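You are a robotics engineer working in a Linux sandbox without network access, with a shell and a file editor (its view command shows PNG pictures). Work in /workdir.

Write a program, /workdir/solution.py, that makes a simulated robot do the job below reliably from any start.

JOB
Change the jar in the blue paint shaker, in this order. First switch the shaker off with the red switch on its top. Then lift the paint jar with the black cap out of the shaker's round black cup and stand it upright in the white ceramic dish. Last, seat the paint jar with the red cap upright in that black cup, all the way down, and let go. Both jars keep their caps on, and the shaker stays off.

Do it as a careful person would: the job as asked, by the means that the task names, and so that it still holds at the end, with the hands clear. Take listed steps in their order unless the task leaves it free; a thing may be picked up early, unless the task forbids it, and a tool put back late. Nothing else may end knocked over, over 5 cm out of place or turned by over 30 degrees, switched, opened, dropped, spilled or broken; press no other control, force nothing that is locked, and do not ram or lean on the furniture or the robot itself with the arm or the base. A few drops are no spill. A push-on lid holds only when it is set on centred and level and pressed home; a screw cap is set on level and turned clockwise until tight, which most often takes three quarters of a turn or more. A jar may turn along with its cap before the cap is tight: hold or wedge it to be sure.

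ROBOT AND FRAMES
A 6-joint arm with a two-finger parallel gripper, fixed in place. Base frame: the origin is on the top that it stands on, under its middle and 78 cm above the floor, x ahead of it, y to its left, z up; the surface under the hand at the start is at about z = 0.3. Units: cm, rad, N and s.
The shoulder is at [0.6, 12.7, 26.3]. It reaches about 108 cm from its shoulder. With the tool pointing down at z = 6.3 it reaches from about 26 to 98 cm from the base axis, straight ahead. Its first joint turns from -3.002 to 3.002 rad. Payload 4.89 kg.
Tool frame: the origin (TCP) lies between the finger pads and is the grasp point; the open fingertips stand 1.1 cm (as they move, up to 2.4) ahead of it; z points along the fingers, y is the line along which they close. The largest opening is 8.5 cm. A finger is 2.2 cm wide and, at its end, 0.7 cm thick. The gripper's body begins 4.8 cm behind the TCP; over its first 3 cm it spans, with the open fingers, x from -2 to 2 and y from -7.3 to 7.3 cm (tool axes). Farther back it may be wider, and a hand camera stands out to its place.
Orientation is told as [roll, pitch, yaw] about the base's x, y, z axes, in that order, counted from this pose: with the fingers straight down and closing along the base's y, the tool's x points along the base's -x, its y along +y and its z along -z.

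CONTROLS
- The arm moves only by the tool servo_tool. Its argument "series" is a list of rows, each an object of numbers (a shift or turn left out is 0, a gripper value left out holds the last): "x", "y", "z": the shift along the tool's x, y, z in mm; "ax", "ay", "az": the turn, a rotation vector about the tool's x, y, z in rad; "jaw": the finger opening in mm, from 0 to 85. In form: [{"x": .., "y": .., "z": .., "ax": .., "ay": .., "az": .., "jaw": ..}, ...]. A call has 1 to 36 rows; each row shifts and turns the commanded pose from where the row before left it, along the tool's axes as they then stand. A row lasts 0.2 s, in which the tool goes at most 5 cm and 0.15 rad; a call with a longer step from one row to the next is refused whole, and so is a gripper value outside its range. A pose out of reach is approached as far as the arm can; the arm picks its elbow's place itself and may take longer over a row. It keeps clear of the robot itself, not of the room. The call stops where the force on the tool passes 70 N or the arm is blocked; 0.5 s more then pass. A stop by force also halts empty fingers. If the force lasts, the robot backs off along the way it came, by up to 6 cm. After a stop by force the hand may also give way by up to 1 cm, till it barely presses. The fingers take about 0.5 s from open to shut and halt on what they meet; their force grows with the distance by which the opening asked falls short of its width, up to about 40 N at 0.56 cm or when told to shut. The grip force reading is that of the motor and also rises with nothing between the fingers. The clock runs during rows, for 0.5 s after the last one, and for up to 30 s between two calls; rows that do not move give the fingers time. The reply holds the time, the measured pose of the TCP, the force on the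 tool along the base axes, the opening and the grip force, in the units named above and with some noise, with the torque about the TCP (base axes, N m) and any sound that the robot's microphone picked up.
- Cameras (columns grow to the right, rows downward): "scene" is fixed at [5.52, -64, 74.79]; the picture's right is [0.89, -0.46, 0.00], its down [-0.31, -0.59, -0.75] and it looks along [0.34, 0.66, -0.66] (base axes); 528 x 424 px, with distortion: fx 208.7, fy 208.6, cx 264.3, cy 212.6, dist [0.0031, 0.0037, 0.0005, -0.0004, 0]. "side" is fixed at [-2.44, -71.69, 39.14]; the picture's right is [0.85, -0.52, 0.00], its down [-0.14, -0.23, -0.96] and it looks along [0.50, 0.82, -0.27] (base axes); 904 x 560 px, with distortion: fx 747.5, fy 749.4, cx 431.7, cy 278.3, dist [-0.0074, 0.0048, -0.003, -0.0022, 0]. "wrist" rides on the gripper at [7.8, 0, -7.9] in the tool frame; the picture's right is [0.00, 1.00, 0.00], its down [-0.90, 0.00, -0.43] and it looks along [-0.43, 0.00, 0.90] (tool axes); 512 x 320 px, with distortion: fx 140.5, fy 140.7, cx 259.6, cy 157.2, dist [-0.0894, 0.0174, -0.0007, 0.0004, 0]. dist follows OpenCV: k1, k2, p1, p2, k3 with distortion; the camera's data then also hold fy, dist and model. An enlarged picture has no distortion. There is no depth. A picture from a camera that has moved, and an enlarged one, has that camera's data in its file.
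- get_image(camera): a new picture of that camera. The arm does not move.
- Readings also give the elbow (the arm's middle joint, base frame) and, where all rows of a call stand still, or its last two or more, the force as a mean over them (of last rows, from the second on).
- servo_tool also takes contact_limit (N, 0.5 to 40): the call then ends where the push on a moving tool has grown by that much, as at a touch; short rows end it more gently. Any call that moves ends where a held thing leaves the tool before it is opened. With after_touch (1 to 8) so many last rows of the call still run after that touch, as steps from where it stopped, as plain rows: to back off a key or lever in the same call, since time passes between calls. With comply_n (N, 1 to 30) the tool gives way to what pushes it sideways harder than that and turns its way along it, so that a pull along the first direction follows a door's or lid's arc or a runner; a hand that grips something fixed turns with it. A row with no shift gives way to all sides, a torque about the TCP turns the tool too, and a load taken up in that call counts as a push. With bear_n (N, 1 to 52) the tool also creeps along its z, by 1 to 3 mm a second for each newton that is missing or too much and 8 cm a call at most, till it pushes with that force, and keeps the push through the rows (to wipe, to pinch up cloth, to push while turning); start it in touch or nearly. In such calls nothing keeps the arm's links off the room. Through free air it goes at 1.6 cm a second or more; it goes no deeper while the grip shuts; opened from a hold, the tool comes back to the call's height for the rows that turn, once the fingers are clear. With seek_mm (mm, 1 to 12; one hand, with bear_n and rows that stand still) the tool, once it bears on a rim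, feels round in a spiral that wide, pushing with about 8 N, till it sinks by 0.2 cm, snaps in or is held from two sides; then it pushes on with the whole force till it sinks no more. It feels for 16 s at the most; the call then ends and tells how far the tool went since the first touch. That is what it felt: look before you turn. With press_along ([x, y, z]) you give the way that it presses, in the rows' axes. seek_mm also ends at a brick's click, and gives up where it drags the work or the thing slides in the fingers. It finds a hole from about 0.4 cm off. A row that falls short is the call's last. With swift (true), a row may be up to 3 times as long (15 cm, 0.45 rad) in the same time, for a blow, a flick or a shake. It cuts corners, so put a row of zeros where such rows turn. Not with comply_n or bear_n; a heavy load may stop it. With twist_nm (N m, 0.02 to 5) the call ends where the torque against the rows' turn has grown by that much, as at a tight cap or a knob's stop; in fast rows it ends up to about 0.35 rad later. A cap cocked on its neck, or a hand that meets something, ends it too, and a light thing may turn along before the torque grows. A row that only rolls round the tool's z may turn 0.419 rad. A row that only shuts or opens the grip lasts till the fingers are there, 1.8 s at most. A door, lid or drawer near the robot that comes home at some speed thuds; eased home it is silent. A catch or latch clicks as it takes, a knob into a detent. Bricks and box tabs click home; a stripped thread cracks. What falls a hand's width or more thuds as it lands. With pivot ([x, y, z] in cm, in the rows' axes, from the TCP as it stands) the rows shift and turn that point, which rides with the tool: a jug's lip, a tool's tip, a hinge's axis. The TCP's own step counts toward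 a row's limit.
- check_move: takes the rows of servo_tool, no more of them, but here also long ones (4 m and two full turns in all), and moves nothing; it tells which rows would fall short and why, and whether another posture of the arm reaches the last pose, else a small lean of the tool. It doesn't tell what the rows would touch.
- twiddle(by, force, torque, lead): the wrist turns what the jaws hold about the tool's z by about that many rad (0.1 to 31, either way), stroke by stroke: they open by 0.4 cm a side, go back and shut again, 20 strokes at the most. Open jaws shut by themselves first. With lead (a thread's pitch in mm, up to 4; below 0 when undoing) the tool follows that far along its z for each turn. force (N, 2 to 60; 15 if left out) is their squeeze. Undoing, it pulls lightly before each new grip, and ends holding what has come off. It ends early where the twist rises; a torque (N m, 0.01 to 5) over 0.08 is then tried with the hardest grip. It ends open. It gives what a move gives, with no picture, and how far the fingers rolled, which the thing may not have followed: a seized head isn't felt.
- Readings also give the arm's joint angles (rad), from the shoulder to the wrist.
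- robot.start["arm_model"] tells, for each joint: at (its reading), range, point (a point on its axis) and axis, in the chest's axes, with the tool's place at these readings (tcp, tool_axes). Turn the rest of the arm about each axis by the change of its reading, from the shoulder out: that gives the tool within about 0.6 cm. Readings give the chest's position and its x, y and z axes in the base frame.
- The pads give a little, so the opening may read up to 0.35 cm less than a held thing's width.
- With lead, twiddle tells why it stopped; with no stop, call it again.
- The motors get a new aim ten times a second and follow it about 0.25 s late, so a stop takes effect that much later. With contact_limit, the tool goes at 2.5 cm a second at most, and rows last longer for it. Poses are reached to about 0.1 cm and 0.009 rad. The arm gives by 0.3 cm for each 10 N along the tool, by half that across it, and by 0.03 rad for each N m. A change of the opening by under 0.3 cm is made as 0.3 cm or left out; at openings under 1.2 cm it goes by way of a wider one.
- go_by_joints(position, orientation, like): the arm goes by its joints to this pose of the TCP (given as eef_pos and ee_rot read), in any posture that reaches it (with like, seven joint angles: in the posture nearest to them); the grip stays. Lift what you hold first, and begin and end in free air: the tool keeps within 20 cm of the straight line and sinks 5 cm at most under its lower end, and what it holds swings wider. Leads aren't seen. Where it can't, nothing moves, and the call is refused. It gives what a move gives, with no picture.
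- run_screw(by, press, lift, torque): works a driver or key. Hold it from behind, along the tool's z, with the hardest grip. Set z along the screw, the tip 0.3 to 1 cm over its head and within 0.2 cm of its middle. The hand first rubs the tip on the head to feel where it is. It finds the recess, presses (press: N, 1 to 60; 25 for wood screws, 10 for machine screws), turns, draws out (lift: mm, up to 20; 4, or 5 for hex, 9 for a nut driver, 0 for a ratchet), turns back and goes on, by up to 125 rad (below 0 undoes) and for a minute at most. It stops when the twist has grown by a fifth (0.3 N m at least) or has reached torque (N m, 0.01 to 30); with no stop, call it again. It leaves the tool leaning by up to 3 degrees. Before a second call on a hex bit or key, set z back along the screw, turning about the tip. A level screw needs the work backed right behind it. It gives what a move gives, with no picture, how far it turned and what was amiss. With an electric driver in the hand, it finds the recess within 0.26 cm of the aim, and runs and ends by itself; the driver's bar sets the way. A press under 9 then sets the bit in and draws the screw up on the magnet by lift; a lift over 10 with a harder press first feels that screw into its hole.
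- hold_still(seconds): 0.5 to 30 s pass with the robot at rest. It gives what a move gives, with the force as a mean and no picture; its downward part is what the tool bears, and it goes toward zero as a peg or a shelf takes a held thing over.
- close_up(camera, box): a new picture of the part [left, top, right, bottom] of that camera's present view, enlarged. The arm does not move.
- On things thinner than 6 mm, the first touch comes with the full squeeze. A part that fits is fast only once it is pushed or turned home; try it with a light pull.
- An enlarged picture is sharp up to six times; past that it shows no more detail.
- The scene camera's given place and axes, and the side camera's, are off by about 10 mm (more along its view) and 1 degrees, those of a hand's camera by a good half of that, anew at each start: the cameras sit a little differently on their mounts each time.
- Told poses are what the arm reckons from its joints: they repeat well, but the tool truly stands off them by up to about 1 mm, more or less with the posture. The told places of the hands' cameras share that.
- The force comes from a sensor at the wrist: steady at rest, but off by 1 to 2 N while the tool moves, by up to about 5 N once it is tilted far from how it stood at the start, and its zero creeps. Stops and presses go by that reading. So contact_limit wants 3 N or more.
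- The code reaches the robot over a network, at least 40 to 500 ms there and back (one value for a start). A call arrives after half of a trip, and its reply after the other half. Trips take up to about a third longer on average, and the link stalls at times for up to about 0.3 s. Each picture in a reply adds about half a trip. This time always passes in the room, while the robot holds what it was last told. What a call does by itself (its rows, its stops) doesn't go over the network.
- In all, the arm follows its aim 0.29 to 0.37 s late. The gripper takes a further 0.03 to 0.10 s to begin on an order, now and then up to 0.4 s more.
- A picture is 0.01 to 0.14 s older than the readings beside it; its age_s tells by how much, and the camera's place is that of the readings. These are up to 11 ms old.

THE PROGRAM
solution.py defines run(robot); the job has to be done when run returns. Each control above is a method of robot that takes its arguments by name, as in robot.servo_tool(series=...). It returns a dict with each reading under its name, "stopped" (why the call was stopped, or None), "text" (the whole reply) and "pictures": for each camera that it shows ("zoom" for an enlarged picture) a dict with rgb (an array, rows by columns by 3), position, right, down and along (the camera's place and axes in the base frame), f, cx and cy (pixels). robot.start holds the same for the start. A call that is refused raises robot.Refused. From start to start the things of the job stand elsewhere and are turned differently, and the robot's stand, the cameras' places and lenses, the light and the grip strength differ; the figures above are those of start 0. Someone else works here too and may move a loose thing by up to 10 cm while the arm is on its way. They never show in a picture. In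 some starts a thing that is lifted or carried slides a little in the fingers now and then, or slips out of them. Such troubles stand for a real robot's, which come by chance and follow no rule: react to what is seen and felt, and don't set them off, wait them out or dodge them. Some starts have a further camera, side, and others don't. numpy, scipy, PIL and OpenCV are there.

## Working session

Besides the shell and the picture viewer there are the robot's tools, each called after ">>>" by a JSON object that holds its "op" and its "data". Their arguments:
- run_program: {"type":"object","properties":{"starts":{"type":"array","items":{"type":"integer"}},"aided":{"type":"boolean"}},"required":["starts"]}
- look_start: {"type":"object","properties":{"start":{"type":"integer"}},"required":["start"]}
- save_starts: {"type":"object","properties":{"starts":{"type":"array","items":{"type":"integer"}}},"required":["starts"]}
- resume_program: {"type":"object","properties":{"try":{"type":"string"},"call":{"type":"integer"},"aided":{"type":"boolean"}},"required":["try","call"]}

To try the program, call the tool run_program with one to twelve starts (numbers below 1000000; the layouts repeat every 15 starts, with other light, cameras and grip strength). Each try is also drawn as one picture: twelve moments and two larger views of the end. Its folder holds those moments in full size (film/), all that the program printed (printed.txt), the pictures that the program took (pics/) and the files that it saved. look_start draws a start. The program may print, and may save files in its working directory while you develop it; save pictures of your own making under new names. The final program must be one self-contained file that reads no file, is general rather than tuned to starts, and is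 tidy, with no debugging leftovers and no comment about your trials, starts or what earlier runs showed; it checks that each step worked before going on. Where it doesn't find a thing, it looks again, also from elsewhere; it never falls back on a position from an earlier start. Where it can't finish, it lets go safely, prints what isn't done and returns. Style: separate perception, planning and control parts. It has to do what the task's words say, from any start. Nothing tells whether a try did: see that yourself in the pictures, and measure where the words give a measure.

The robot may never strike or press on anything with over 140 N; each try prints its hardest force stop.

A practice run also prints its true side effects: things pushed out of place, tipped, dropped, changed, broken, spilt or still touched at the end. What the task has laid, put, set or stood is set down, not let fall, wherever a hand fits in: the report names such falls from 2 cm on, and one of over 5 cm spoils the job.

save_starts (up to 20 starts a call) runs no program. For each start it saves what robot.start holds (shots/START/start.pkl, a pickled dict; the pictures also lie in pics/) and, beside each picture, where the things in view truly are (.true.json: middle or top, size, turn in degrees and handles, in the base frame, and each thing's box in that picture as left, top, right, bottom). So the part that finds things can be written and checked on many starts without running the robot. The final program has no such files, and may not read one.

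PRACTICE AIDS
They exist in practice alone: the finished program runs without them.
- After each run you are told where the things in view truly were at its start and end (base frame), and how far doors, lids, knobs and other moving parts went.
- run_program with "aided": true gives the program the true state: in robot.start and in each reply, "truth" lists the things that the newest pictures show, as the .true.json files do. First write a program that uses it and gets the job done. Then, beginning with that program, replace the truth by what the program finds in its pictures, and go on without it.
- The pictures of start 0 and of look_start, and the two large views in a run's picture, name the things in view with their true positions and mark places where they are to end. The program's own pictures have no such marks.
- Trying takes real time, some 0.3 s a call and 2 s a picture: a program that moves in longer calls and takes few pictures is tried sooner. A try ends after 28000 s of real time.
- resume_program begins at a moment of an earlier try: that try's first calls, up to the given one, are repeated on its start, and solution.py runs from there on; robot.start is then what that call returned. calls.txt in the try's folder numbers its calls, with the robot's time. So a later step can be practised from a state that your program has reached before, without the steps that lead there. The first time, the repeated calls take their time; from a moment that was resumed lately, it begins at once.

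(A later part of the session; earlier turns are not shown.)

>>> {"op": "run_program", "data": {"starts": [1,2,3,5,6,8,9,10,11,12,13,14], "aided": true}}

```text
start 1: the program ran to its end; ended at 87 s after 65 calls; force stops 0; side effects: none; picture: runs/008_start1/film.png
truly, at the start (base frame, cm): paint shaker switch middle [74.0, 17.9, 5.1], turned to 14.0 degrees (shut -14.0, open 14.0); black paint jar middle [75.7, 23.0, 7.8], turned -95.0 degrees; thinner dish middle [29.6, -26.4, 1.2], turned 102.0 degrees; red paint jar middle [53.7, -15.5, 2.5], turned -45.0 degrees; shaker well top [75.6, 23.1, 5.6], turned -92.0 degrees; boom extension middle [62.6, 13.8, 5.0], slid to 0.0 (shut 0.0, open 15.0); boom middle [65.7, 10.7, 4.9], turned to 0.0 degrees (shut 0.0, open 45.0); pin drill middle [59.7, 4.8, 0.7], turned -45.0 degrees; putty stick middle [50.3, 2.9, 0.5], turned -45.0 degrees; cocktail stick middle [54.7, -2.2, 0.4], turned -45.0 degrees; red paint jar cap middle [53.7, -15.5, 4.5], turned -45.0 degrees; rear left wheel middle [41.2, -4.7, 2.5], turned to -0.0 degrees (shut 0.0, open 360.0); model fire axe middle [53.0, 11.6, 0.4], turned -45.0 degrees; model fire axe middle [52.1, 11.8, 0.4], turned -45.0 degrees; wooden block middle [58.7, 17.7, 2.3], turned -45.0 degrees; model fire axe middle [49.9, 11.9, 0.4], turned -45.0 degrees
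truly, at the end (base frame, cm): paint shaker switch middle [74.0, 17.9, 5.1], turned to -14.0 degrees (shut -14.0, open 14.0); black paint jar middle [29.6, -26.5, 2.6], turned -124.0 degrees; thinner dish middle [29.6, -26.4, 1.2], turned 102.0 degrees; red paint jar middle [75.7, 23.7, 7.8], turned 98.0 degrees; shaker well top [75.7, 23.7, 5.6], turned 82.0 degrees; red paint jar cap middle [75.7, 23.7, 9.8], turned 98.0 degrees; shaker cup middle [75.7, 23.7, 6.1], turned to 53407.2 degrees (shut 0.0, open 360.0); paint shaker middle [74.5, 22.2, 2.4], turned -45.0 degrees; boom middle [65.7, 10.7, 4.9], turned to 0.0 degrees (shut 0.0, open 45.0); model ladder middle [70.2, 14.4, 0.5], turned -44.0 degrees; boom extension middle [62.6, 13.8, 5.0], slid to 0.0 (shut 0.0, open 15.0); model ladder middle [69.0, 12.5, 0.5], turned -43.0 degrees; bench lamp plug middle [90.0, 22.2, 15.0], turned -45.0 degrees; boom turntable middle [73.2, 3.2, 3.0], turned -45.0 degrees; wooden stand middle [73.2, 3.2, 1.4], turned -45.0 degrees; wooden block middle [58.7, 17.7, 2.3], turned -45.0 degrees
truly, parts that move: paint shaker switch turns from -14 (shut) to 14 (open) degrees: 14 at the start, -14 to 14 on the way, -14 at the end; boom extension slides from 0 (shut) to 150 (open) mm: 0 at the start, 0 to 0 on the way, 0 at the end; boom turns from 0 (shut) to 45 (open) degrees: 0 at the start, 0 to 0 on the way, 0 at the end; rear left wheel turns from 0 (shut) to 360 (open) degrees: -0 at the start, -0 to -0 on the way, -0 at the end; shaker cup turns from 0 (shut) to 360 (open) degrees: 46752 at the start, 46752 to 53407.2 on the way, 53407.2 at the end; front left wheel turns from 0 (shut) to 360 (open) degrees: -0 at the start, -0 to -0 on the way, -0 at the end

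start 2: the program ran to its end; ended at 81 s after 65 calls; force stops 0; side effects: none; picture: runs/008_start2/film.png
truly, at the start (base frame, cm): paint shaker switch middle [40.3, -65.0, 5.1], turned to 14.0 degrees (shut -14.0, open 14.0); black paint jar middle [43.2, -70.2, 7.8], turned -52.0 degrees; thinner dish middle [54.0, 3.5, 1.2], turned -119.0 degrees; red paint jar middle [31.0, -27.0, 2.5], turned 180.0 degrees; shaker well top [43.2, -70.2, 5.6], turned -50.0 degrees; rinsing jar middle [18.0, -44.0, 4.3], turned -180.0 degrees; stirring stick middle [19.2, -57.5, 6.8], turned -176.0 degrees; stirring stick middle [18.0, -57.7, 6.6], turned 180.0 degrees; stirring stick middle [16.8, -57.5, 6.8], turned 176.0 degrees; red paint jar cap middle [31.0, -27.0, 4.5], turned 180.0 degrees; boom turntable middle [30.5, -54.0, 3.0], turned 180.0 degrees; brush pot middle [18.0, -56.0, 4.3], turned -180.0 degrees; wooden stand middle [30.5, -54.0, 1.4], turned -180.0 degrees; boom middle [41.1, -54.0, 4.9], turned to 0.0 degrees (shut 0.0, open 45.0); mixing cup middle [8.0, -32.0, 2.1], turned -180.0 degrees; styrene strip middle [4.9, -70.6, 23.2], turned 179.0 degrees
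truly, at the end (base frame, cm): paint shaker switch middle [40.3, -65.0, 5.1], turned to -14.0 degrees (shut -14.0, open 14.0); black paint jar middle [54.1, 3.6, 2.6], turned 38.0 degrees; thinner dish middle [54.0, 3.5, 1.2], turned -119.0 degrees; red paint jar middle [43.2, -70.2, 7.8], turned 157.0 degrees; shaker well top [43.2, -70.2, 5.6], turned -55.0 degrees; red paint jar cap middle [43.2, -70.2, 9.8], turned 157.0 degrees; shaker cup middle [43.2, -70.2, 6.1], turned to 52325.0 degrees (shut 0.0, open 360.0); paint shaker middle [43.0, -68.4, 2.4], turned -180.0 degrees; boom middle [41.1, -54.0, 4.9], turned to 0.0 degrees (shut 0.0, open 45.0); model ladder middle [40.5, -59.8, 0.5], turned -179.0 degrees; boom extension middle [45.5, -54.0, 5.0], slid to 0.0 (shut 0.0, open 15.0); model ladder middle [40.0, -57.6, 0.5], turned -178.0 degrees; bench lamp plug middle [32.0, -79.3, 15.0], turned 180.0 degrees; boom turntable middle [30.5, -54.0, 3.0], turned 180.0 degrees; wooden stand middle [30.5, -54.0, 1.4], turned -180.0 degrees; wooden block middle [51.0, -54.0, 2.3], turned 180.0 degrees
truly, parts that move: paint shaker switch turns from -14 (shut) to 14 (open) degrees: 14 at the start, -14 to 14 on the way, -14 at the end; boom turns from 0 (shut) to 45 (open) degrees: 0 at the start, 0 to 0 on the way, 0 at the end; boom extension slides from 0 (shut) to 150 (open) mm: 0 at the start, 0 to 0 on the way, 0 at the end; rear right wheel turns from 0 (shut) to 360 (open) degrees: -0 at the start, -0 to -0 on the way, -0 at the end; shaker cup turns from 0 (shut) to 360 (open) degrees: 44592.1 at the start, 44592.1 to 52325.8 on the way, 52325 at the end; rear left wheel turns from 0 (shut) to 360 (open) degrees: -0 at the start, -0 to -0 on the way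, -0 at the end; front left wheel turns from 0 (shut) to 360 (open) degrees: -0 at the start, -0 to -0 on the way, -0 at the end

start 3: the program ran to its end; ended at 96 s after 65 calls; force stops 0; side effects: none; picture: runs/008_start3/film.png
truly, at the start (base frame, cm): paint shaker switch middle [74.0, 17.9, 5.1], turned to 14.0 degrees (shut -14.0, open 14.0); black paint jar middle [75.9, 23.2, 7.8], turned -39.0 degrees; thinner dish middle [47.3, -36.5, 1.2], turned 153.0 degrees; red paint jar middle [53.7, -15.5, 2.5], turned -45.0 degrees; shaker well top [75.9, 23.2, 5.6], turned -37.0 degrees; boom rest middle [27.2, 13.6, 7.5], turned -44.0 degrees; model fire truck middle [34.6, 6.4, 4.4], turned -44.0 degrees; truck cab middle [21.8, 18.7, 6.1], turned -44.0 degrees; magnifier head middle [13.0, 29.7, 47.4], turned to -0.0 degrees (shut -15.0, open 60.0); rear left wheel middle [41.2, -4.7, 2.5], turned to -0.0 degrees (shut 0.0, open 360.0); front left wheel middle [20.6, 14.1, 2.5], turned to -0.0 degrees (shut 0.0, open 360.0); headlight bezel middle [46.2, 21.1, 0.6], turned -30.0 degrees; headlight bezel middle [48.6, 20.4, 0.6], turned -70.0 degrees; chrome bumper middle [42.8, 28.1, 1.7], turned 48.0 degrees; paper towel middle [41.5, 26.8, 0.3], its own corners [[24.7, 28.5, 0.3], [44.3, 10.3, 0.7], [58.6, 24.8, 0.3], [38.5, 43.6, 0.3]], 100% lying open; paper towel middle [42.2, 29.0, 0.4], its own corners [[25.8, 31.9, 0.4], [43.8, 11.7, 0.4], [58.9, 25.6, 0.4], [39.7, 46.5, 0.3]], 100% lying open
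truly, at the end (base frame, cm): paint shaker switch middle [74.0, 17.9, 5.1], turned to -14.0 degrees (shut -14.0, open 14.0); black paint jar middle [47.4, -36.5, 2.6], turned -170.0 degrees; thinner dish middle [47.3, -36.5, 1.2], turned 153.0 degrees; red paint jar middle [75.9, 23.5, 7.8], turned 98.0 degrees; shaker well top [75.9, 23.4, 5.6], turned 10.0 degrees; red paint jar cap middle [75.9, 23.5, 9.8], turned 98.0 degrees; shaker cup middle [75.9, 23.4, 6.1], turned to 59455.3 degrees (shut 0.0, open 360.0); paint shaker middle [74.5, 22.2, 2.4], turned -45.0 degrees; boom middle [65.7, 10.7, 4.9], turned to 0.0 degrees (shut 0.0, open 45.0); model ladder middle [70.2, 14.4, 0.5], turned -44.0 degrees; boom extension middle [62.6, 13.8, 5.0], slid to 0.0 (shut 0.0, open 15.0); model ladder middle [69.0, 12.5, 0.5], turned -43.0 degrees; bench lamp plug middle [90.0, 22.2, 15.0], turned -45.0 degrees; boom turntable middle [73.2, 3.2, 3.0], turned -45.0 degrees; wooden stand middle [73.2, 3.2, 1.4], turned -45.0 degrees; wooden block middle [58.7, 17.7, 2.3], turned -45.0 degrees
truly, parts that move: paint shaker switch turns from -14 (shut) to 14 (open) degrees: 14 at the start, -14 to 14 on the way, -14 at the end; magnifier head turns from -15 (shut) to 60 (open) degrees: -0 at the start, -0 to -0 on the way, -0 at the end; rear left wheel turns from 0 (shut) to 360 (open) degrees: -0 at the start, -0 to -0 on the way, -0 at the end; front left wheel turns from 0 (shut) to 360 (open) degrees: -0 at the start, -0 to -0 on the way, -0 at the end; boom turns from 0 (shut) to 45 (open) degrees: 0 at the start, 0 to 0 on the way, 0 at the end; boom extension slides from 0 (shut) to 150 (open) mm: 0 at the start, 0 to 0 on the way, 0 at the end; shaker cup turns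 from 0 (shut) to 360 (open) degrees: 51773.7 at the start, 51773.7 to 59455.3 on the way, 59455.3 at the end

start 5: the program ran to its end; ended at 111 s after 65 calls; force stops 0; side effects: none; picture: runs/008_start5/film.png
truly, at the start (base frame, cm): paint shaker switch middle [74.0, 17.9, 5.1], turned to 14.0 degrees (shut -14.0, open 14.0); black paint jar middle [76.0, 23.4, 7.8], turned 10.0 degrees; thinner dish middle [36.6, -44.0, 1.2], turned -97.0 degrees; red paint jar middle [53.7, -15.6, 2.5], turned -45.0 degrees; shaker well top [76.0, 23.4, 5.6], turned 12.0 degrees; magnifier head middle [13.0, 29.7, 47.4], turned to -0.0 degrees (shut -15.0, open 60.0); thinner bottle cap middle [45.7, 62.6, 15.3], turned -37.0 degrees; tub lid middle [24.3, 39.1, 0.7], turned -45.0 degrees; silver paint jar cap middle [43.8, 54.9, 5.6], turned -53.0 degrees; cement jar cap middle [53.5, 54.9, 11.3], turned -54.0 degrees; truck cab middle [21.8, 18.7, 6.1], turned -44.0 degrees; chrome bumper middle [42.8, 28.1, 1.7], turned 48.0 degrees; white paint jar cap middle [53.1, 45.6, 5.6], turned -39.0 degrees; paper towel middle [42.2, 28.9, 0.4], its own corners [[25.8, 31.9, 0.4], [43.8, 11.7, 0.4], [58.9, 25.6, 0.4], [39.8, 46.5, 0.3]], 100% lying open; paper towel middle [41.5, 26.8, 0.3], its own corners [[24.7, 28.4, 0.3], [44.3, 10.3, 0.7], [58.7, 24.8, 0.3], [38.6, 43.5, 0.3]], 100% lying open; silver paint jar middle [43.8, 54.9, 3.6], turned -53.0 degrees
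truly, at the end (base frame, cm): paint shaker switch middle [74.0, 17.9, 5.1], turned to -14.0 degrees (shut -14.0, open 14.0); black paint jar middle [36.6, -44.0, 2.6], turned 45.0 degrees; thinner dish middle [36.6, -44.0, 1.2], turned -97.0 degrees; red paint jar middle [75.3, 23.1, 7.8], turned 88.0 degrees; shaker well top [75.4, 23.1, 5.6], turned -138.0 degrees; red paint jar cap middle [75.3, 23.1, 9.8], turned 88.0 degrees; shaker cup middle [75.4, 23.1, 6.1], turned to 71907.1 degrees (shut 0.0, open 360.0); paint shaker middle [74.5, 22.2, 2.4], turned -45.0 degrees; boom middle [65.7, 10.7, 4.9], turned to 0.0 degrees (shut 0.0, open 45.0); model ladder middle [70.2, 14.4, 0.5], turned -44.0 degrees; boom extension middle [62.6, 13.8, 5.0], slid to 0.0 (shut 0.0, open 15.0); model ladder middle [69.0, 12.4, 0.5], turned -43.0 degrees; bench lamp plug middle [90.0, 22.1, 15.0], turned -45.0 degrees; boom turntable middle [73.2, 3.2, 3.0], turned -45.0 degrees; wooden stand middle [73.2, 3.2, 1.4], turned -45.0 degrees; wooden block middle [58.7, 17.7, 2.3], turned -45.0 degrees
truly, parts that move: paint shaker switch turns from -14 (shut) to 14 (open) degrees: 14 at the start, -14 to 14 on the way, -14 at the end; magnifier head turns from -15 (shut) to 60 (open) degrees: -0 at the start, -0 to -0 on the way, -0 at the end; rear left wheel turns from 0 (shut) to 360 (open) degrees: -0 at the start, -0 to -0 on the way, -0 at the end; boom turns from 0 (shut) to 45 (open) degrees: 0 at the start, 0 to 0 on the way, 0 at the end; shaker cup turns from 0 (shut) to 360 (open) degrees: 62825.5 at the start, 62825.5 to 71909.7 on the way, 71907.1 at the end; boom extension slides from 0 (shut) to 150 (open) mm: 0 at the start, 0 to 0 on the way, 0 at the end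; top drawer unit drawer slides from 0 (shut) to 455 (open) mm: 0 at the start, 0 to 0 on the way, 0 at the end

start 6: the program ran to its end; ended at 93 s after 65 calls; force stops 0; side effects: none; picture: runs/008_start6/film.png
truly, at the start (base frame, cm): paint shaker switch middle [74.0, 17.9, 5.1], turned to 14.0 degrees (shut -14.0, open 14.0); black paint jar middle [75.4, 23.2, 7.8], turned -168.0 degrees; thinner dish middle [23.0, -28.9, 1.2], turned 52.0 degrees; red paint jar middle [53.7, -15.6, 2.5], turned -45.0 degrees; shaker well top [75.4, 23.3, 5.6], turned -166.0 degrees; red paint jar cap middle [53.7, -15.6, 4.5], turned -45.0 degrees; wax tin middle [59.0, -30.1, 0.8], turned -45.0 degrees; mixing cup middle [73.5, -28.3, 2.1], turned -45.0 degrees
truly, at the end (base frame, cm): paint shaker switch middle [74.0, 17.9, 5.1], turned to -14.0 degrees (shut -14.0, open 14.0); black paint jar middle [23.1, -28.9, 2.6], turned 45.0 degrees; thinner dish middle [23.0, -28.9, 1.2], turned 52.0 degrees; red paint jar middle [75.5, 23.1, 7.8], turned 88.0 degrees; shaker well top [75.6, 23.0, 5.6], turned -94.0 degrees; red paint jar cap middle [75.5, 23.1, 9.8], turned 88.0 degrees; shaker cup middle [75.6, 23.0, 6.1], turned to 56470.7 degrees (shut 0.0, open 360.0); paint shaker middle [74.5, 22.2, 2.4], turned -45.0 degrees; boom middle [65.7, 10.7, 4.9], turned to 0.0 degrees (shut 0.0, open 45.0); model ladder middle [70.2, 14.4, 0.5], turned -44.0 degrees; boom extension middle [62.6, 13.8, 5.0], slid to 0.0 (shut 0.0, open 15.0); model ladder middle [69.0, 12.4, 0.5], turned -43.0 degrees; bench lamp plug middle [90.0, 22.1, 15.0], turned -45.0 degrees; boom turntable middle [73.2, 3.2, 3.0], turned -45.0 degrees; wooden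 stand middle [73.2, 3.2, 1.4], turned -45.0 degrees; wooden block middle [58.7, 17.7, 2.3], turned -45.0 degrees
truly, parts that move: paint shaker switch turns from -14 (shut) to 14 (open) degrees: 14 at the start, -14 to 14 on the way, -14 at the end; rear left wheel turns from 0 (shut) to 360 (open) degrees: -0 at the start, -0 to -0 on the way, -0 at the end; boom turns from 0 (shut) to 45 (open) degrees: 0 at the start, 0 to 0 on the way, 0 at the end; boom extension slides from 0 (shut) to 150 (open) mm: 0 at the start, 0 to 0 on the way, 0 at the end; shaker cup turns from 0 (shut) to 360 (open) degrees: 49307.8 at the start, 49307.8 to 56471.1 on the way, 56470.7 at the end; front left wheel turns from 0 (shut) to 360 (open) degrees: -0 at the start, -0 to -0 on the way, -0 at the end

start 8: the program ran to its end; ended at 85 s after 65 calls; force stops 0; side effects: none; picture: runs/008_start8/film.png
truly, at the start (base frame, cm): paint shaker switch middle [74.0, 17.9, 5.1], turned to 14.0 degrees (shut -14.0, open 14.0); black paint jar middle [75.8, 23.1, 7.8], turned -77.0 degrees; thinner dish middle [30.1, -33.4, 1.2], turned 98.0 degrees; red paint jar middle [53.7, -15.5, 2.5], turned -45.0 degrees; shaker well top [75.7, 23.1, 5.6], turned -75.0 degrees; red paint jar cap middle [53.7, -15.5, 4.5], turned -45.0 degrees; rear left wheel middle [41.2, -4.7, 2.5], turned to -0.0 degrees (shut 0.0, open 360.0); cocktail stick middle [54.7, -2.2, 0.4], turned -45.0 degrees; model fire truck middle [34.6, 6.4, 4.4], turned -44.0 degrees; pin drill middle [59.7, 4.8, 0.7], turned -45.0 degrees; boom rest middle [27.2, 13.6, 7.5], turned -44.0 degrees; model fire axe middle [48.9, 12.0, 0.4], turned -45.0 degrees; model fire axe middle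 [49.9, 11.9, 0.4], turned -45.0 degrees; model fire axe middle [52.1, 11.8, 0.4], turned -45.0 degrees; model fire axe middle [53.0, 11.6, 0.4], turned -45.0 degrees; wax tin middle [59.1, -30.0, 0.8], turned -45.0 degrees
truly, at the end (base frame, cm): paint shaker switch middle [74.0, 17.9, 5.1], turned to -14.0 degrees (shut -14.0, open 14.0); black paint jar middle [30.0, -33.5, 2.6], turned 70.0 degrees; thinner dish middle [30.1, -33.4, 1.2], turned 98.0 degrees; red paint jar middle [75.6, 23.1, 7.8], turned 88.0 degrees; shaker well top [75.6, 23.1, 5.6], turned -100.0 degrees; red paint jar cap middle [75.6, 23.1, 9.8], turned 88.0 degrees; shaker cup middle [75.6, 23.1, 6.1], turned to 52505.2 degrees (shut 0.0, open 360.0); paint shaker middle [74.5, 22.2, 2.4], turned -45.0 degrees; boom middle [65.7, 10.7, 4.9], turned to 0.0 degrees (shut 0.0, open 45.0); model ladder middle [70.2, 14.4, 0.5], turned -44.0 degrees; boom extension middle [62.6, 13.8, 5.0], slid to 0.0 (shut 0.0, open 15.0); model ladder middle [69.0, 12.5, 0.5], turned -43.0 degrees; bench lamp plug middle [90.0, 22.2, 15.0], turned -45.0 degrees; boom turntable middle [73.2, 3.2, 3.0], turned -45.0 degrees; wooden stand middle [73.2, 3.2, 1.4], turned -45.0 degrees; wooden block middle [58.7, 17.7, 2.3], turned -45.0 degrees
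truly, parts that move: paint shaker switch turns from -14 (shut) to 14 (open) degrees: 14 at the start, -14 to 14 on the way, -14 at the end; rear left wheel turns from 0 (shut) to 360 (open) degrees: -0 at the start, -0 to -0 on the way, -0 at the end; boom turns from 0 (shut) to 45 (open) degrees: 0 at the start, 0 to 0 on the way, 0 at the end; shaker cup turns from 0 (shut) to 360 (open) degrees: 44790.1 at the start, 44790.1 to 52505.8 on the way, 52505.2 at the end; boom extension slides from 0 (shut) to 150 (open) mm: 0 at the start, 0 to 0 on the way, 0 at the end

start 9: the program ran to its end; ended at 87 s after 65 calls; force stops 0; side effects: none; picture: runs/008_start9/film.png
truly, at the start (base frame, cm): paint shaker switch middle [74.0, 17.9, 5.1], turned to 14.0 degrees (shut -14.0, open 14.0); black paint jar middle [75.9, 23.2, 7.8], turned -39.0 degrees; thinner dish middle [38.3, -44.3, 1.2], turned 115.0 degrees; red paint jar middle [53.7, -15.5, 2.5], turned -45.0 degrees; shaker well top [75.9, 23.2, 5.6], turned -37.0 degrees; boom rest middle [27.2, 13.6, 7.5], turned -44.0 degrees; model fire truck middle [34.6, 6.4, 4.4], turned -44.0 degrees; boom extension middle [62.6, 13.8, 5.0], slid to 0.0 (shut 0.0, open 15.0); headlight bezel middle [46.2, 21.1, 0.6], turned -30.0 degrees; magnifier head middle [13.0, 29.7, 47.4], turned to -0.0 degrees (shut -15.0, open 60.0); rear left wheel middle [41.2, -4.7, 2.5], turned to -0.0 degrees (shut 0.0, open 360.0); truck cab middle [21.8, 18.7, 6.1], turned -44.0 degrees; wooden block middle [58.7, 17.7, 2.3], turned -45.0 degrees; boom middle [65.7, 10.7, 4.9], turned to 0.0 degrees (shut 0.0, open 45.0); chrome bumper middle [42.8, 28.1, 1.7], turned 48.0 degrees; paper towel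 middle [41.5, 26.8, 0.3], its own corners [[24.7, 28.5, 0.3], [44.3, 10.3, 0.7], [58.6, 24.8, 0.3], [38.5, 43.6, 0.3]], 100% lying open
truly, at the end (base frame, cm): paint shaker switch middle [74.0, 17.9, 5.1], turned to -14.0 degrees (shut -14.0, open 14.0); black paint jar middle [38.2, -44.2, 2.6], turned 152.0 degrees; thinner dish middle [38.3, -44.3, 1.2], turned 115.0 degrees; red paint jar middle [76.1, 22.8, 8.7], turned 84.0 degrees; shaker well top [75.9, 23.2, 5.6], turned -28.0 degrees; red paint jar cap middle [76.5, 22.1, 10.4], turned 84.0 degrees; shaker cup middle [75.9, 23.2, 6.1], turned to 55817.2 degrees (shut 0.0, open 360.0); paint shaker middle [74.5, 22.2, 2.4], turned -45.0 degrees; boom middle [65.7, 10.7, 4.9], turned to 0.0 degrees (shut 0.0, open 45.0); model ladder middle [70.2, 14.4, 0.5], turned -44.0 degrees; boom extension middle [62.6, 13.8, 5.0], slid to 0.0 (shut 0.0, open 15.0); model ladder middle [69.0, 12.5, 0.5], turned -43.0 degrees; bench lamp plug middle [90.0, 22.2, 15.0], turned -45.0 degrees; boom turntable middle [73.2, 3.2, 3.0], turned -45.0 degrees; wooden stand middle [73.2, 3.2, 1.4], turned -45.0 degrees; wooden block middle [58.7, 17.7, 2.3], turned -45.0 degrees
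truly, parts that move: paint shaker switch turns from -14 (shut) to 14 (open) degrees: 14 at the start, -14 to 14 on the way, -14 at the end; boom extension slides from 0 (shut) to 150 (open) mm: 0 at the start, 0 to 0 on the way, 0 at the end; magnifier head turns from -15 (shut) to 60 (open) degrees: -0 at the start, -0 to -0 on the way, -0 at the end; rear left wheel turns from 0 (shut) to 360 (open) degrees: -0 at the start, -0 to -0 on the way, -0 at the end; boom turns from 0 (shut) to 45 (open) degrees: 0 at the start, 0 to 0 on the way, 0 at the end; shaker cup turns from 0 (shut) to 360 (open) degrees: 48227.9 at the start, 48227.9 to 55817.7 on the way, 55817.2 at the end; top drawer unit drawer slides from 0 (shut) to 455 (open) mm: 0 at the start, 0 to 0 on the way, 0 at the end
  !! moved red paint jar [75.8, 23.4, 9.5] [76.1, 22.8, 8.7] 25

start 10: the program ran to its end; ended at 91 s after 65 calls; force stops 0; side effects: none; picture: runs/008_start10/film.png
truly, at the start (base frame, cm): paint shaker switch middle [40.3, -65.0, 5.1], turned to 14.0 degrees (shut -14.0, open 14.0); black paint jar middle [42.9, -69.7, 7.8], turned 93.0 degrees; thinner dish middle [48.9, 1.9, 1.2], turned 20.0 degrees; red paint jar middle [31.0, -27.0, 2.5], turned 180.0 degrees; shaker well top [43.0, -69.7, 5.6], turned 95.0 degrees; red paint jar cap middle [31.0, -27.0, 4.5], turned 180.0 degrees; rear right wheel middle [47.7, -32.7, 2.5], turned to -0.0 degrees (shut 0.0, open 360.0); rear left wheel middle [47.5, -25.8, 2.5], turned to -0.0 degrees (shut 0.0, open 360.0); boom middle [41.1, -54.0, 4.9], turned to 0.0 degrees (shut 0.0, open 45.0); boom extension middle [45.5, -54.0, 5.0], slid to 0.0 (shut 0.0, open 15.0); pin drill middle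 [41.2, -45.7, 0.7], turned 180.0 degrees; model fire truck middle [60.1, -29.0, 4.4], turned -179.0 degrees; model fire axe middle [50.7, -45.7, 0.4], turned 180.0 degrees; boom rest middle [70.4, -28.8, 7.5], turned -179.0 degrees; boom turntable middle [30.5, -54.0, 3.0], turned 180.0 degrees; wooden block middle [51.0, -54.0, 2.3], turned 180.0 degrees
truly, at the end (base frame, cm): paint shaker switch middle [40.3, -65.0, 5.1], turned to -14.0 degrees (shut -14.0, open 14.0); black paint jar middle [48.9, 2.0, 2.6], turned -71.0 degrees; thinner dish middle [48.9, 1.9, 1.2], turned 20.0 degrees; red paint jar middle [42.8, -70.1, 7.8], turned 157.0 degrees; shaker well top [42.7, -70.1, 5.6], turned -162.0 degrees; red paint jar cap middle [42.8, -70.1, 9.8], turned 157.0 degrees; shaker cup middle [42.7, -70.1, 6.1], turned to 58337.7 degrees (shut 0.0, open 360.0); paint shaker middle [43.0, -68.4, 2.4], turned -180.0 degrees; boom middle [41.1, -54.0, 4.9], turned to 0.0 degrees (shut 0.0, open 45.0); model ladder middle [40.5, -59.8, 0.5], turned -179.0 degrees; boom extension middle [45.5, -54.0, 5.0], slid to 0.0 (shut 0.0, open 15.0); model ladder middle [40.0, -57.6, 0.5], turned -178.0 degrees; bench lamp plug middle [32.0, -79.3, 15.0], turned 180.0 degrees; boom turntable middle [30.5, -54.0, 3.0], turned 180.0 degrees; wooden stand middle [30.5, -54.0, 1.4], turned -180.0 degrees; wooden block middle [51.0, -54.0, 2.3], turned 180.0 degrees
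truly, parts that move: paint shaker switch turns from -14 (shut) to 14 (open) degrees: 14 at the start, -14 to 14 on the way, -14 at the end; rear right wheel turns from 0 (shut) to 360 (open) degrees: -0 at the start, -0 to -0 on the way, -0 at the end; rear left wheel turns from 0 (shut) to 360 (open) degrees: -0 at the start, -0 to -0 on the way, -0 at the end; boom turns from 0 (shut) to 45 (open) degrees: 0 at the start, 0 to 0 on the way, 0 at the end; boom extension slides from 0 (shut) to 150 (open) mm: 0 at the start, 0 to 0 on the way, 0 at the end; shaker cup turns from 0 (shut) to 360 (open) degrees: 50297.8 at the start, 50297.8 to 58337.8 on the way, 58337.7 at the end; front left wheel turns from 0 (shut) to 360 (open) degrees: -0 at the start, -0 to -0 on the way, -0 at the end

start 11: the program ran to its end; ended at 93 s after 65 calls; force stops 0; side effects: none; picture: runs/008_start11/film.png
truly, at the start (base frame, cm): paint shaker switch middle [74.0, 17.9, 5.1], turned to 14.0 degrees (shut -14.0, open 14.0); black paint jar middle [75.9, 23.6, 7.8], turned 32.0 degrees; thinner dish middle [24.5, -22.9, 1.2], turned -128.0 degrees; red paint jar middle [53.7, -15.5, 2.5], turned -45.0 degrees; shaker well top [75.9, 23.5, 5.6], turned 35.0 degrees; boom rest middle [27.2, 13.6, 7.5], turned -44.0 degrees; model fire truck middle [34.6, 6.4, 4.4], turned -44.0 degrees; boom extension middle [62.6, 13.8, 5.0], slid to 0.0 (shut 0.0, open 15.0); rear left wheel middle [41.2, -4.7, 2.5], turned to -0.0 degrees (shut 0.0, open 360.0); model fire axe middle [48.9, 12.0, 0.4], turned -45.0 degrees; model fire axe middle [49.9, 11.9, 0.4], turned -45.0 degrees; putty stick middle [50.3, 2.9, 0.5], turned -45.0 degrees; model fire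 axe middle [52.1, 11.8, 0.4], turned -45.0 degrees; ladder bracket middle [42.3, 16.3, 0.5], turned 108.0 degrees; model fire axe middle [53.0, 11.6, 0.4], turned -45.0 degrees; boom middle [65.7, 10.7, 4.9], turned to 0.0 degrees (shut 0.0, open 45.0)
truly, at the end (base frame, cm): paint shaker switch middle [74.0, 17.9, 5.1], turned to -14.0 degrees (shut -14.0, open 14.0); black paint jar middle [24.6, -23.0, 2.6], turned -1.0 degrees; thinner dish middle [24.5, -22.9, 1.2], turned -128.0 degrees; red paint jar middle [75.5, 23.5, 7.8], turned 98.0 degrees; shaker well top [75.5, 23.6, 5.6], turned 117.0 degrees; red paint jar cap middle [75.5, 23.5, 9.8], turned 98.0 degrees; shaker cup middle [75.5, 23.6, 6.1], turned to 57042.2 degrees (shut 0.0, open 360.0); paint shaker middle [74.5, 22.2, 2.4], turned -45.0 degrees; boom middle [65.7, 10.7, 4.9], turned to 0.0 degrees (shut 0.0, open 45.0); model ladder middle [70.2, 14.4, 0.5], turned -44.0 degrees; boom extension middle [62.6, 13.8, 5.0], slid to 0.0 (shut 0.0, open 15.0); model ladder middle [69.0, 12.5, 0.5], turned -43.0 degrees; bench lamp plug middle [90.0, 22.2, 15.0], turned -45.0 degrees; boom turntable middle [73.2, 3.2, 3.0], turned -45.0 degrees; wooden stand middle [73.2, 3.2, 1.4], turned -45.0 degrees; wooden block middle [58.7, 17.7, 2.3], turned -45.0 degrees
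truly, parts that move: paint shaker switch turns from -14 (shut) to 14 (open) degrees: 14 at the start, -14 to 14 on the way, -14 at the end; boom extension slides from 0 (shut) to 150 (open) mm: 0 at the start, 0 to 0 on the way, 0 at the end; rear left wheel turns from 0 (shut) to 360 (open) degrees: -0 at the start, -0 to -0 on the way, -0 at the end; boom turns from 0 (shut) to 45 (open) degrees: 0 at the start, 0 to 0 on the way, 0 at the end; shaker cup turns from 0 (shut) to 360 (open) degrees: 49703.8 at the start, 49703.8 to 57042.4 on the way, 57042.2 at the end; front left wheel turns from 0 (shut) to 360 (open) degrees: -0 at the start, -0 to -0 on the way, -0 at the end

start 12: the program ran to its end; ended at 120 s after 65 calls; force stops 0; side effects: none; picture: runs/008_start12/film.png
truly, at the start (base frame, cm): paint shaker switch middle [74.0, 17.9, 5.1], turned to 14.0 degrees (shut -14.0, open 14.0); black paint jar middle [76.0, 23.4, 7.8], turned 14.0 degrees; thinner dish middle [21.2, -29.6, 1.2], turned 75.0 degrees; red paint jar middle [53.7, -15.6, 2.5], turned -45.0 degrees; shaker well top [75.9, 23.4, 5.6], turned 17.0 degrees; magnifier head middle [13.0, 29.7, 47.4], turned to -0.0 degrees (shut -15.0, open 60.0); boom rest middle [27.2, 13.6, 7.5], turned -44.0 degrees; model fire truck middle [34.6, 6.4, 4.4], turned -44.0 degrees; ladder bracket middle [40.5, 17.8, 0.5], turned -53.0 degrees; ladder bracket middle [42.3, 16.2, 0.5], turned 108.0 degrees; chrome bumper middle [42.8, 28.1, 1.7], turned 48.0 degrees; truck cab middle [21.8, 18.7, 6.1], turned -44.0 degrees; paper towel middle [41.5, 26.8, 0.3], its own corners [[24.7, 28.4, 0.3], [44.3, 10.3, 0.7], [58.7, 24.8, 0.3], [38.6, 43.5, 0.3]], 100%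 lying open; paper towel middle [42.2, 28.9, 0.4], its own corners [[25.8, 31.9, 0.4], [43.8, 11.7, 0.4], [58.9, 25.6, 0.4], [39.8, 46.5, 0.3]], 100% lying open; boom extension middle [62.6, 13.8, 5.0], slid to 0.0 (shut 0.0, open 15.0); model fire axe middle [48.9, 12.0, 0.4], turned -45.0 degrees
truly, at the end (base frame, cm): paint shaker switch middle [74.0, 17.9, 5.1], turned to -14.0 degrees (shut -14.0, open 14.0); black paint jar middle [21.3, -29.7, 2.6], turned 151.0 degrees; thinner dish middle [21.2, -29.6, 1.2], turned 75.0 degrees; red paint jar middle [76.0, 23.5, 7.8], turned 88.0 degrees; shaker well top [76.0, 23.4, 5.6], turned 12.0 degrees; red paint jar cap middle [76.0, 23.5, 9.8], turned 88.0 degrees; shaker cup middle [76.0, 23.4, 6.1], turned to 73497.3 degrees (shut 0.0, open 360.0); paint shaker middle [74.5, 22.2, 2.4], turned -45.0 degrees; boom middle [65.7, 10.7, 4.9], turned to 0.0 degrees (shut 0.0, open 45.0); model ladder middle [70.2, 14.4, 0.5], turned -44.0 degrees; boom extension middle [62.6, 13.8, 5.0], slid to 0.0 (shut 0.0, open 15.0); model ladder middle [69.0, 12.4, 0.5], turned -43.0 degrees; bench lamp plug middle [90.0, 22.1, 15.0], turned -45.0 degrees; boom turntable middle [73.2, 3.2, 3.0], turned -45.0 degrees; wooden stand middle [73.2, 3.2, 1.4], turned -45.0 degrees; wooden block middle [58.7, 17.7, 2.3], turned -45.0 degrees
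truly, parts that move: paint shaker switch turns from -14 (shut) to 14 (open) degrees: 14 at the start, -14 to 14 on the way, -14 at the end; magnifier head turns from -15 (shut) to 60 (open) degrees: -0 at the start, -0 to -0 on the way, -0 at the end; boom extension slides from 0 (shut) to 150 (open) mm: 0 at the start, 0 to 0 on the way, 0 at the end; rear left wheel turns from 0 (shut) to 360 (open) degrees: -0 at the start, -0 to -0 on the way, -0 at the end; boom turns from 0 (shut) to 45 (open) degrees: 0 at the start, 0 to 0 on the way, 0 at the end; shaker cup turns from 0 (shut) to 360 (open) degrees: 62519.5 at the start, 62519.5 to 73497.4 on the way, 73497.3 at the end; front left wheel turns from 0 (shut) to 360 (open) degrees: -0 at the start, -0 to -0 on the way, -0 at the end

start 13: the program ran to its end; ended at 112 s after 65 calls; force stops 0; side effects: none; picture: runs/008_start13/film.png
truly, at the start (base frame, cm): paint shaker switch middle [74.0, 17.9, 5.1], turned to 14.0 degrees (shut -14.0, open 14.0); black paint jar middle [75.6, 23.7, 7.8], turned 86.0 degrees; thinner dish middle [48.5, -42.4, 1.2], turned 125.0 degrees; red paint jar middle [53.7, -15.6, 2.5], turned -45.0 degrees; shaker well top [75.7, 23.6, 5.6], turned 88.0 degrees; magnifier head middle [13.0, 29.7, 47.4], turned to -0.0 degrees (shut -15.0, open 60.0); chrome bumper middle [42.8, 28.1, 1.7], turned 48.0 degrees; boom rest middle [27.2, 13.6, 7.5], turned -44.0 degrees; truck cab middle [21.8, 18.7, 6.1], turned -44.0 degrees; paper towel middle [42.2, 28.9, 0.4], its own corners [[25.8, 31.9, 0.4], [43.8, 11.7, 0.4], [58.9, 25.6, 0.4], [39.8, 46.5, 0.3]], 100% lying open; paper towel middle [41.5, 26.8, 0.3], its own corners [[24.7, 28.4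, 0.3], [44.3, 10.3, 0.7], [58.7, 24.8, 0.3], [38.6, 43.5, 0.3]], 100% lying open; front right wheel middle [26.4, 20.2, 2.5], turned to -0.0 degrees (shut 0.0, open 360.0); headlight bezel middle [46.2, 21.1, 0.6], turned -30.0 degrees; white paint jar cap middle [53.1, 45.6, 5.6], turned -39.0 degrees; yellow paint jar cap middle [57.8, 40.9, 5.6], turned -32.0 degrees; headlight bezel middle [48.6, 20.4, 0.6], turned -70.0 degrees
truly, at the end (base frame, cm): paint shaker switch middle [74.0, 17.9, 5.1], turned to -14.0 degrees (shut -14.0, open 14.0); black paint jar middle [48.5, -42.5, 2.6], turned 91.0 degrees; thinner dish middle [48.5, -42.4, 1.2], turned 125.0 degrees; red paint jar middle [75.5, 23.1, 7.8], turned 88.0 degrees; shaker well top [75.6, 23.0, 5.6], turned -96.0 degrees; red paint jar cap middle [75.5, 23.1, 9.8], turned 88.0 degrees; shaker cup middle [75.6, 23.0, 6.1], turned to 70508.8 degrees (shut 0.0, open 360.0); paint shaker middle [74.5, 22.2, 2.4], turned -45.0 degrees; boom middle [65.7, 10.7, 4.9], turned to 0.0 degrees (shut 0.0, open 45.0); model ladder middle [70.2, 14.4, 0.5], turned -44.0 degrees; boom extension middle [62.6, 13.8, 5.0], slid to 0.0 (shut 0.0, open 15.0); model ladder middle [69.0, 12.4, 0.5], turned -43.0 degrees; bench lamp plug middle [90.0, 22.1, 15.0], turned -45.0 degrees; boom turntable middle [73.2, 3.2, 3.0], turned -45.0 degrees; wooden stand middle [73.2, 3.2, 1.4], turned -45.0 degrees; wooden block middle [58.7, 17.7, 2.3], turned -45.0 degrees
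truly, parts that move: paint shaker switch turns from -14 (shut) to 14 (open) degrees: 14 at the start, -14 to 14 on the way, -14 at the end; magnifier head turns from -15 (shut) to 60 (open) degrees: -0 at the start, -0 to -0 on the way, -0 at the end; front right wheel turns from 0 (shut) to 360 (open) degrees: -0 at the start, -0 to -0 on the way, -0 at the end; rear left wheel turns from 0 (shut) to 360 (open) degrees: -0 at the start, -0 to -0 on the way, -0 at the end; boom turns from 0 (shut) to 45 (open) degrees: 0 at the start, 0 to 0 on the way, 0 at the end; boom extension slides from 0 (shut) to 150 (open) mm: 0 at the start, 0 to 0 on the way, 0 at the end; shaker cup turns from 0 (shut) to 360 (open) degrees: 61367.5 at the start, 61367.5 to 70508.8 on the way, 70508.8 at the end; top drawer unit drawer slides from 0 (shut) to 455 (open) mm: 0 at the start, 0 to 0 on the way, 0 at the end

start 14: the program ran to its end; ended at 85 s after 65 calls; force stops 0; side effects: none; picture: runs/008_start14/film.png
truly, at the start (base frame, cm): paint shaker switch middle [40.3, -65.0, 5.1], turned to 14.0 degrees (shut -14.0, open 14.0); black paint jar middle [43.3, -70.1, 7.8], turned -33.0 degrees; thinner dish middle [39.5, 5.1, 1.2], turned -3.0 degrees; red paint jar middle [31.0, -27.0, 2.5], turned 180.0 degrees; shaker well top [43.3, -70.2, 5.6], turned -30.0 degrees; red paint jar cap middle [31.0, -27.0, 4.5], turned 180.0 degrees; rear left wheel middle [47.5, -25.8, 2.5], turned to -0.0 degrees (shut 0.0, open 360.0); model fire truck middle [60.1, -29.0, 4.4], turned -179.0 degrees; pin drill middle [41.2, -45.7, 0.7], turned 180.0 degrees; boom rest middle [70.4, -28.8, 7.5], turned -179.0 degrees; boom middle [41.1, -54.0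, 4.9], turned to 0.0 degrees (shut 0.0, open 45.0); boom extension middle [45.5, -54.0, 5.0], slid to 0.0 (shut 0.0, open 15.0); wax tin middle [17.0, -20.5, 0.8], turned -180.0 degrees; rinsing jar middle [18.0, -44.0, 4.3], turned -180.0 degrees; boom turntable middle [30.5, -54.0, 3.0], turned 180.0 degrees
truly, at the end (base frame, cm): paint shaker switch middle [40.3, -65.0, 5.1], turned to -14.0 degrees (shut -14.0, open 14.0); black paint jar middle [39.4, 5.1, 2.6], turned 40.0 degrees; thinner dish middle [39.5, 5.1, 1.2], turned -3.0 degrees; red paint jar middle [43.2, -70.2, 7.8], turned 157.0 degrees; shaker well top [43.2, -70.2, 5.6], turned -55.0 degrees; red paint jar cap middle [43.2, -70.2, 9.8], turned 157.0 degrees; shaker cup middle [43.2, -70.2, 6.1], turned to 54125.1 degrees (shut 0.0, open 360.0); paint shaker middle [43.0, -68.4, 2.4], turned -180.0 degrees; boom middle [41.1, -54.0, 4.9], turned to 0.0 degrees (shut 0.0, open 45.0); model ladder middle [40.5, -59.8, 0.5], turned -179.0 degrees; boom extension middle [45.5, -54.0, 5.0], slid to 0.0 (shut 0.0, open 15.0); model ladder middle [40.0, -57.6, 0.5], turned -178.0 degrees; bench lamp plug middle [32.0, -79.3, 15.0], turned 180.0 degrees; boom turntable middle [30.5, -54.0, 3.0], turned 180.0 degrees; wooden stand middle [30.5, -54.0, 1.4], turned -180.0 degrees; wooden block middle [51.0, -54.0, 2.3], turned 180.0 degrees
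truly, parts that move: paint shaker switch turns from -14 (shut) to 14 (open) degrees: 14 at the start, -14 to 14 on the way, -14 at the end; rear left wheel turns from 0 (shut) to 360 (open) degrees: -0 at the start, -0 to -0 on the way, -0 at the end; boom turns from 0 (shut) to 45 (open) degrees: 0 at the start, 0 to 0 on the way, 0 at the end; boom extension slides from 0 (shut) to 150 (open) mm: 0 at the start, 0 to 0 on the way, 0 at the end; rear right wheel turns from 0 (shut) to 360 (open) degrees: -0 at the start, -0 to -0 on the way, -0 at the end; shaker cup turns from 0 (shut) to 360 (open) degrees: 46985.9 at the start, 46985.9 to 54125.7 on the way, 54125.1 at the end
```

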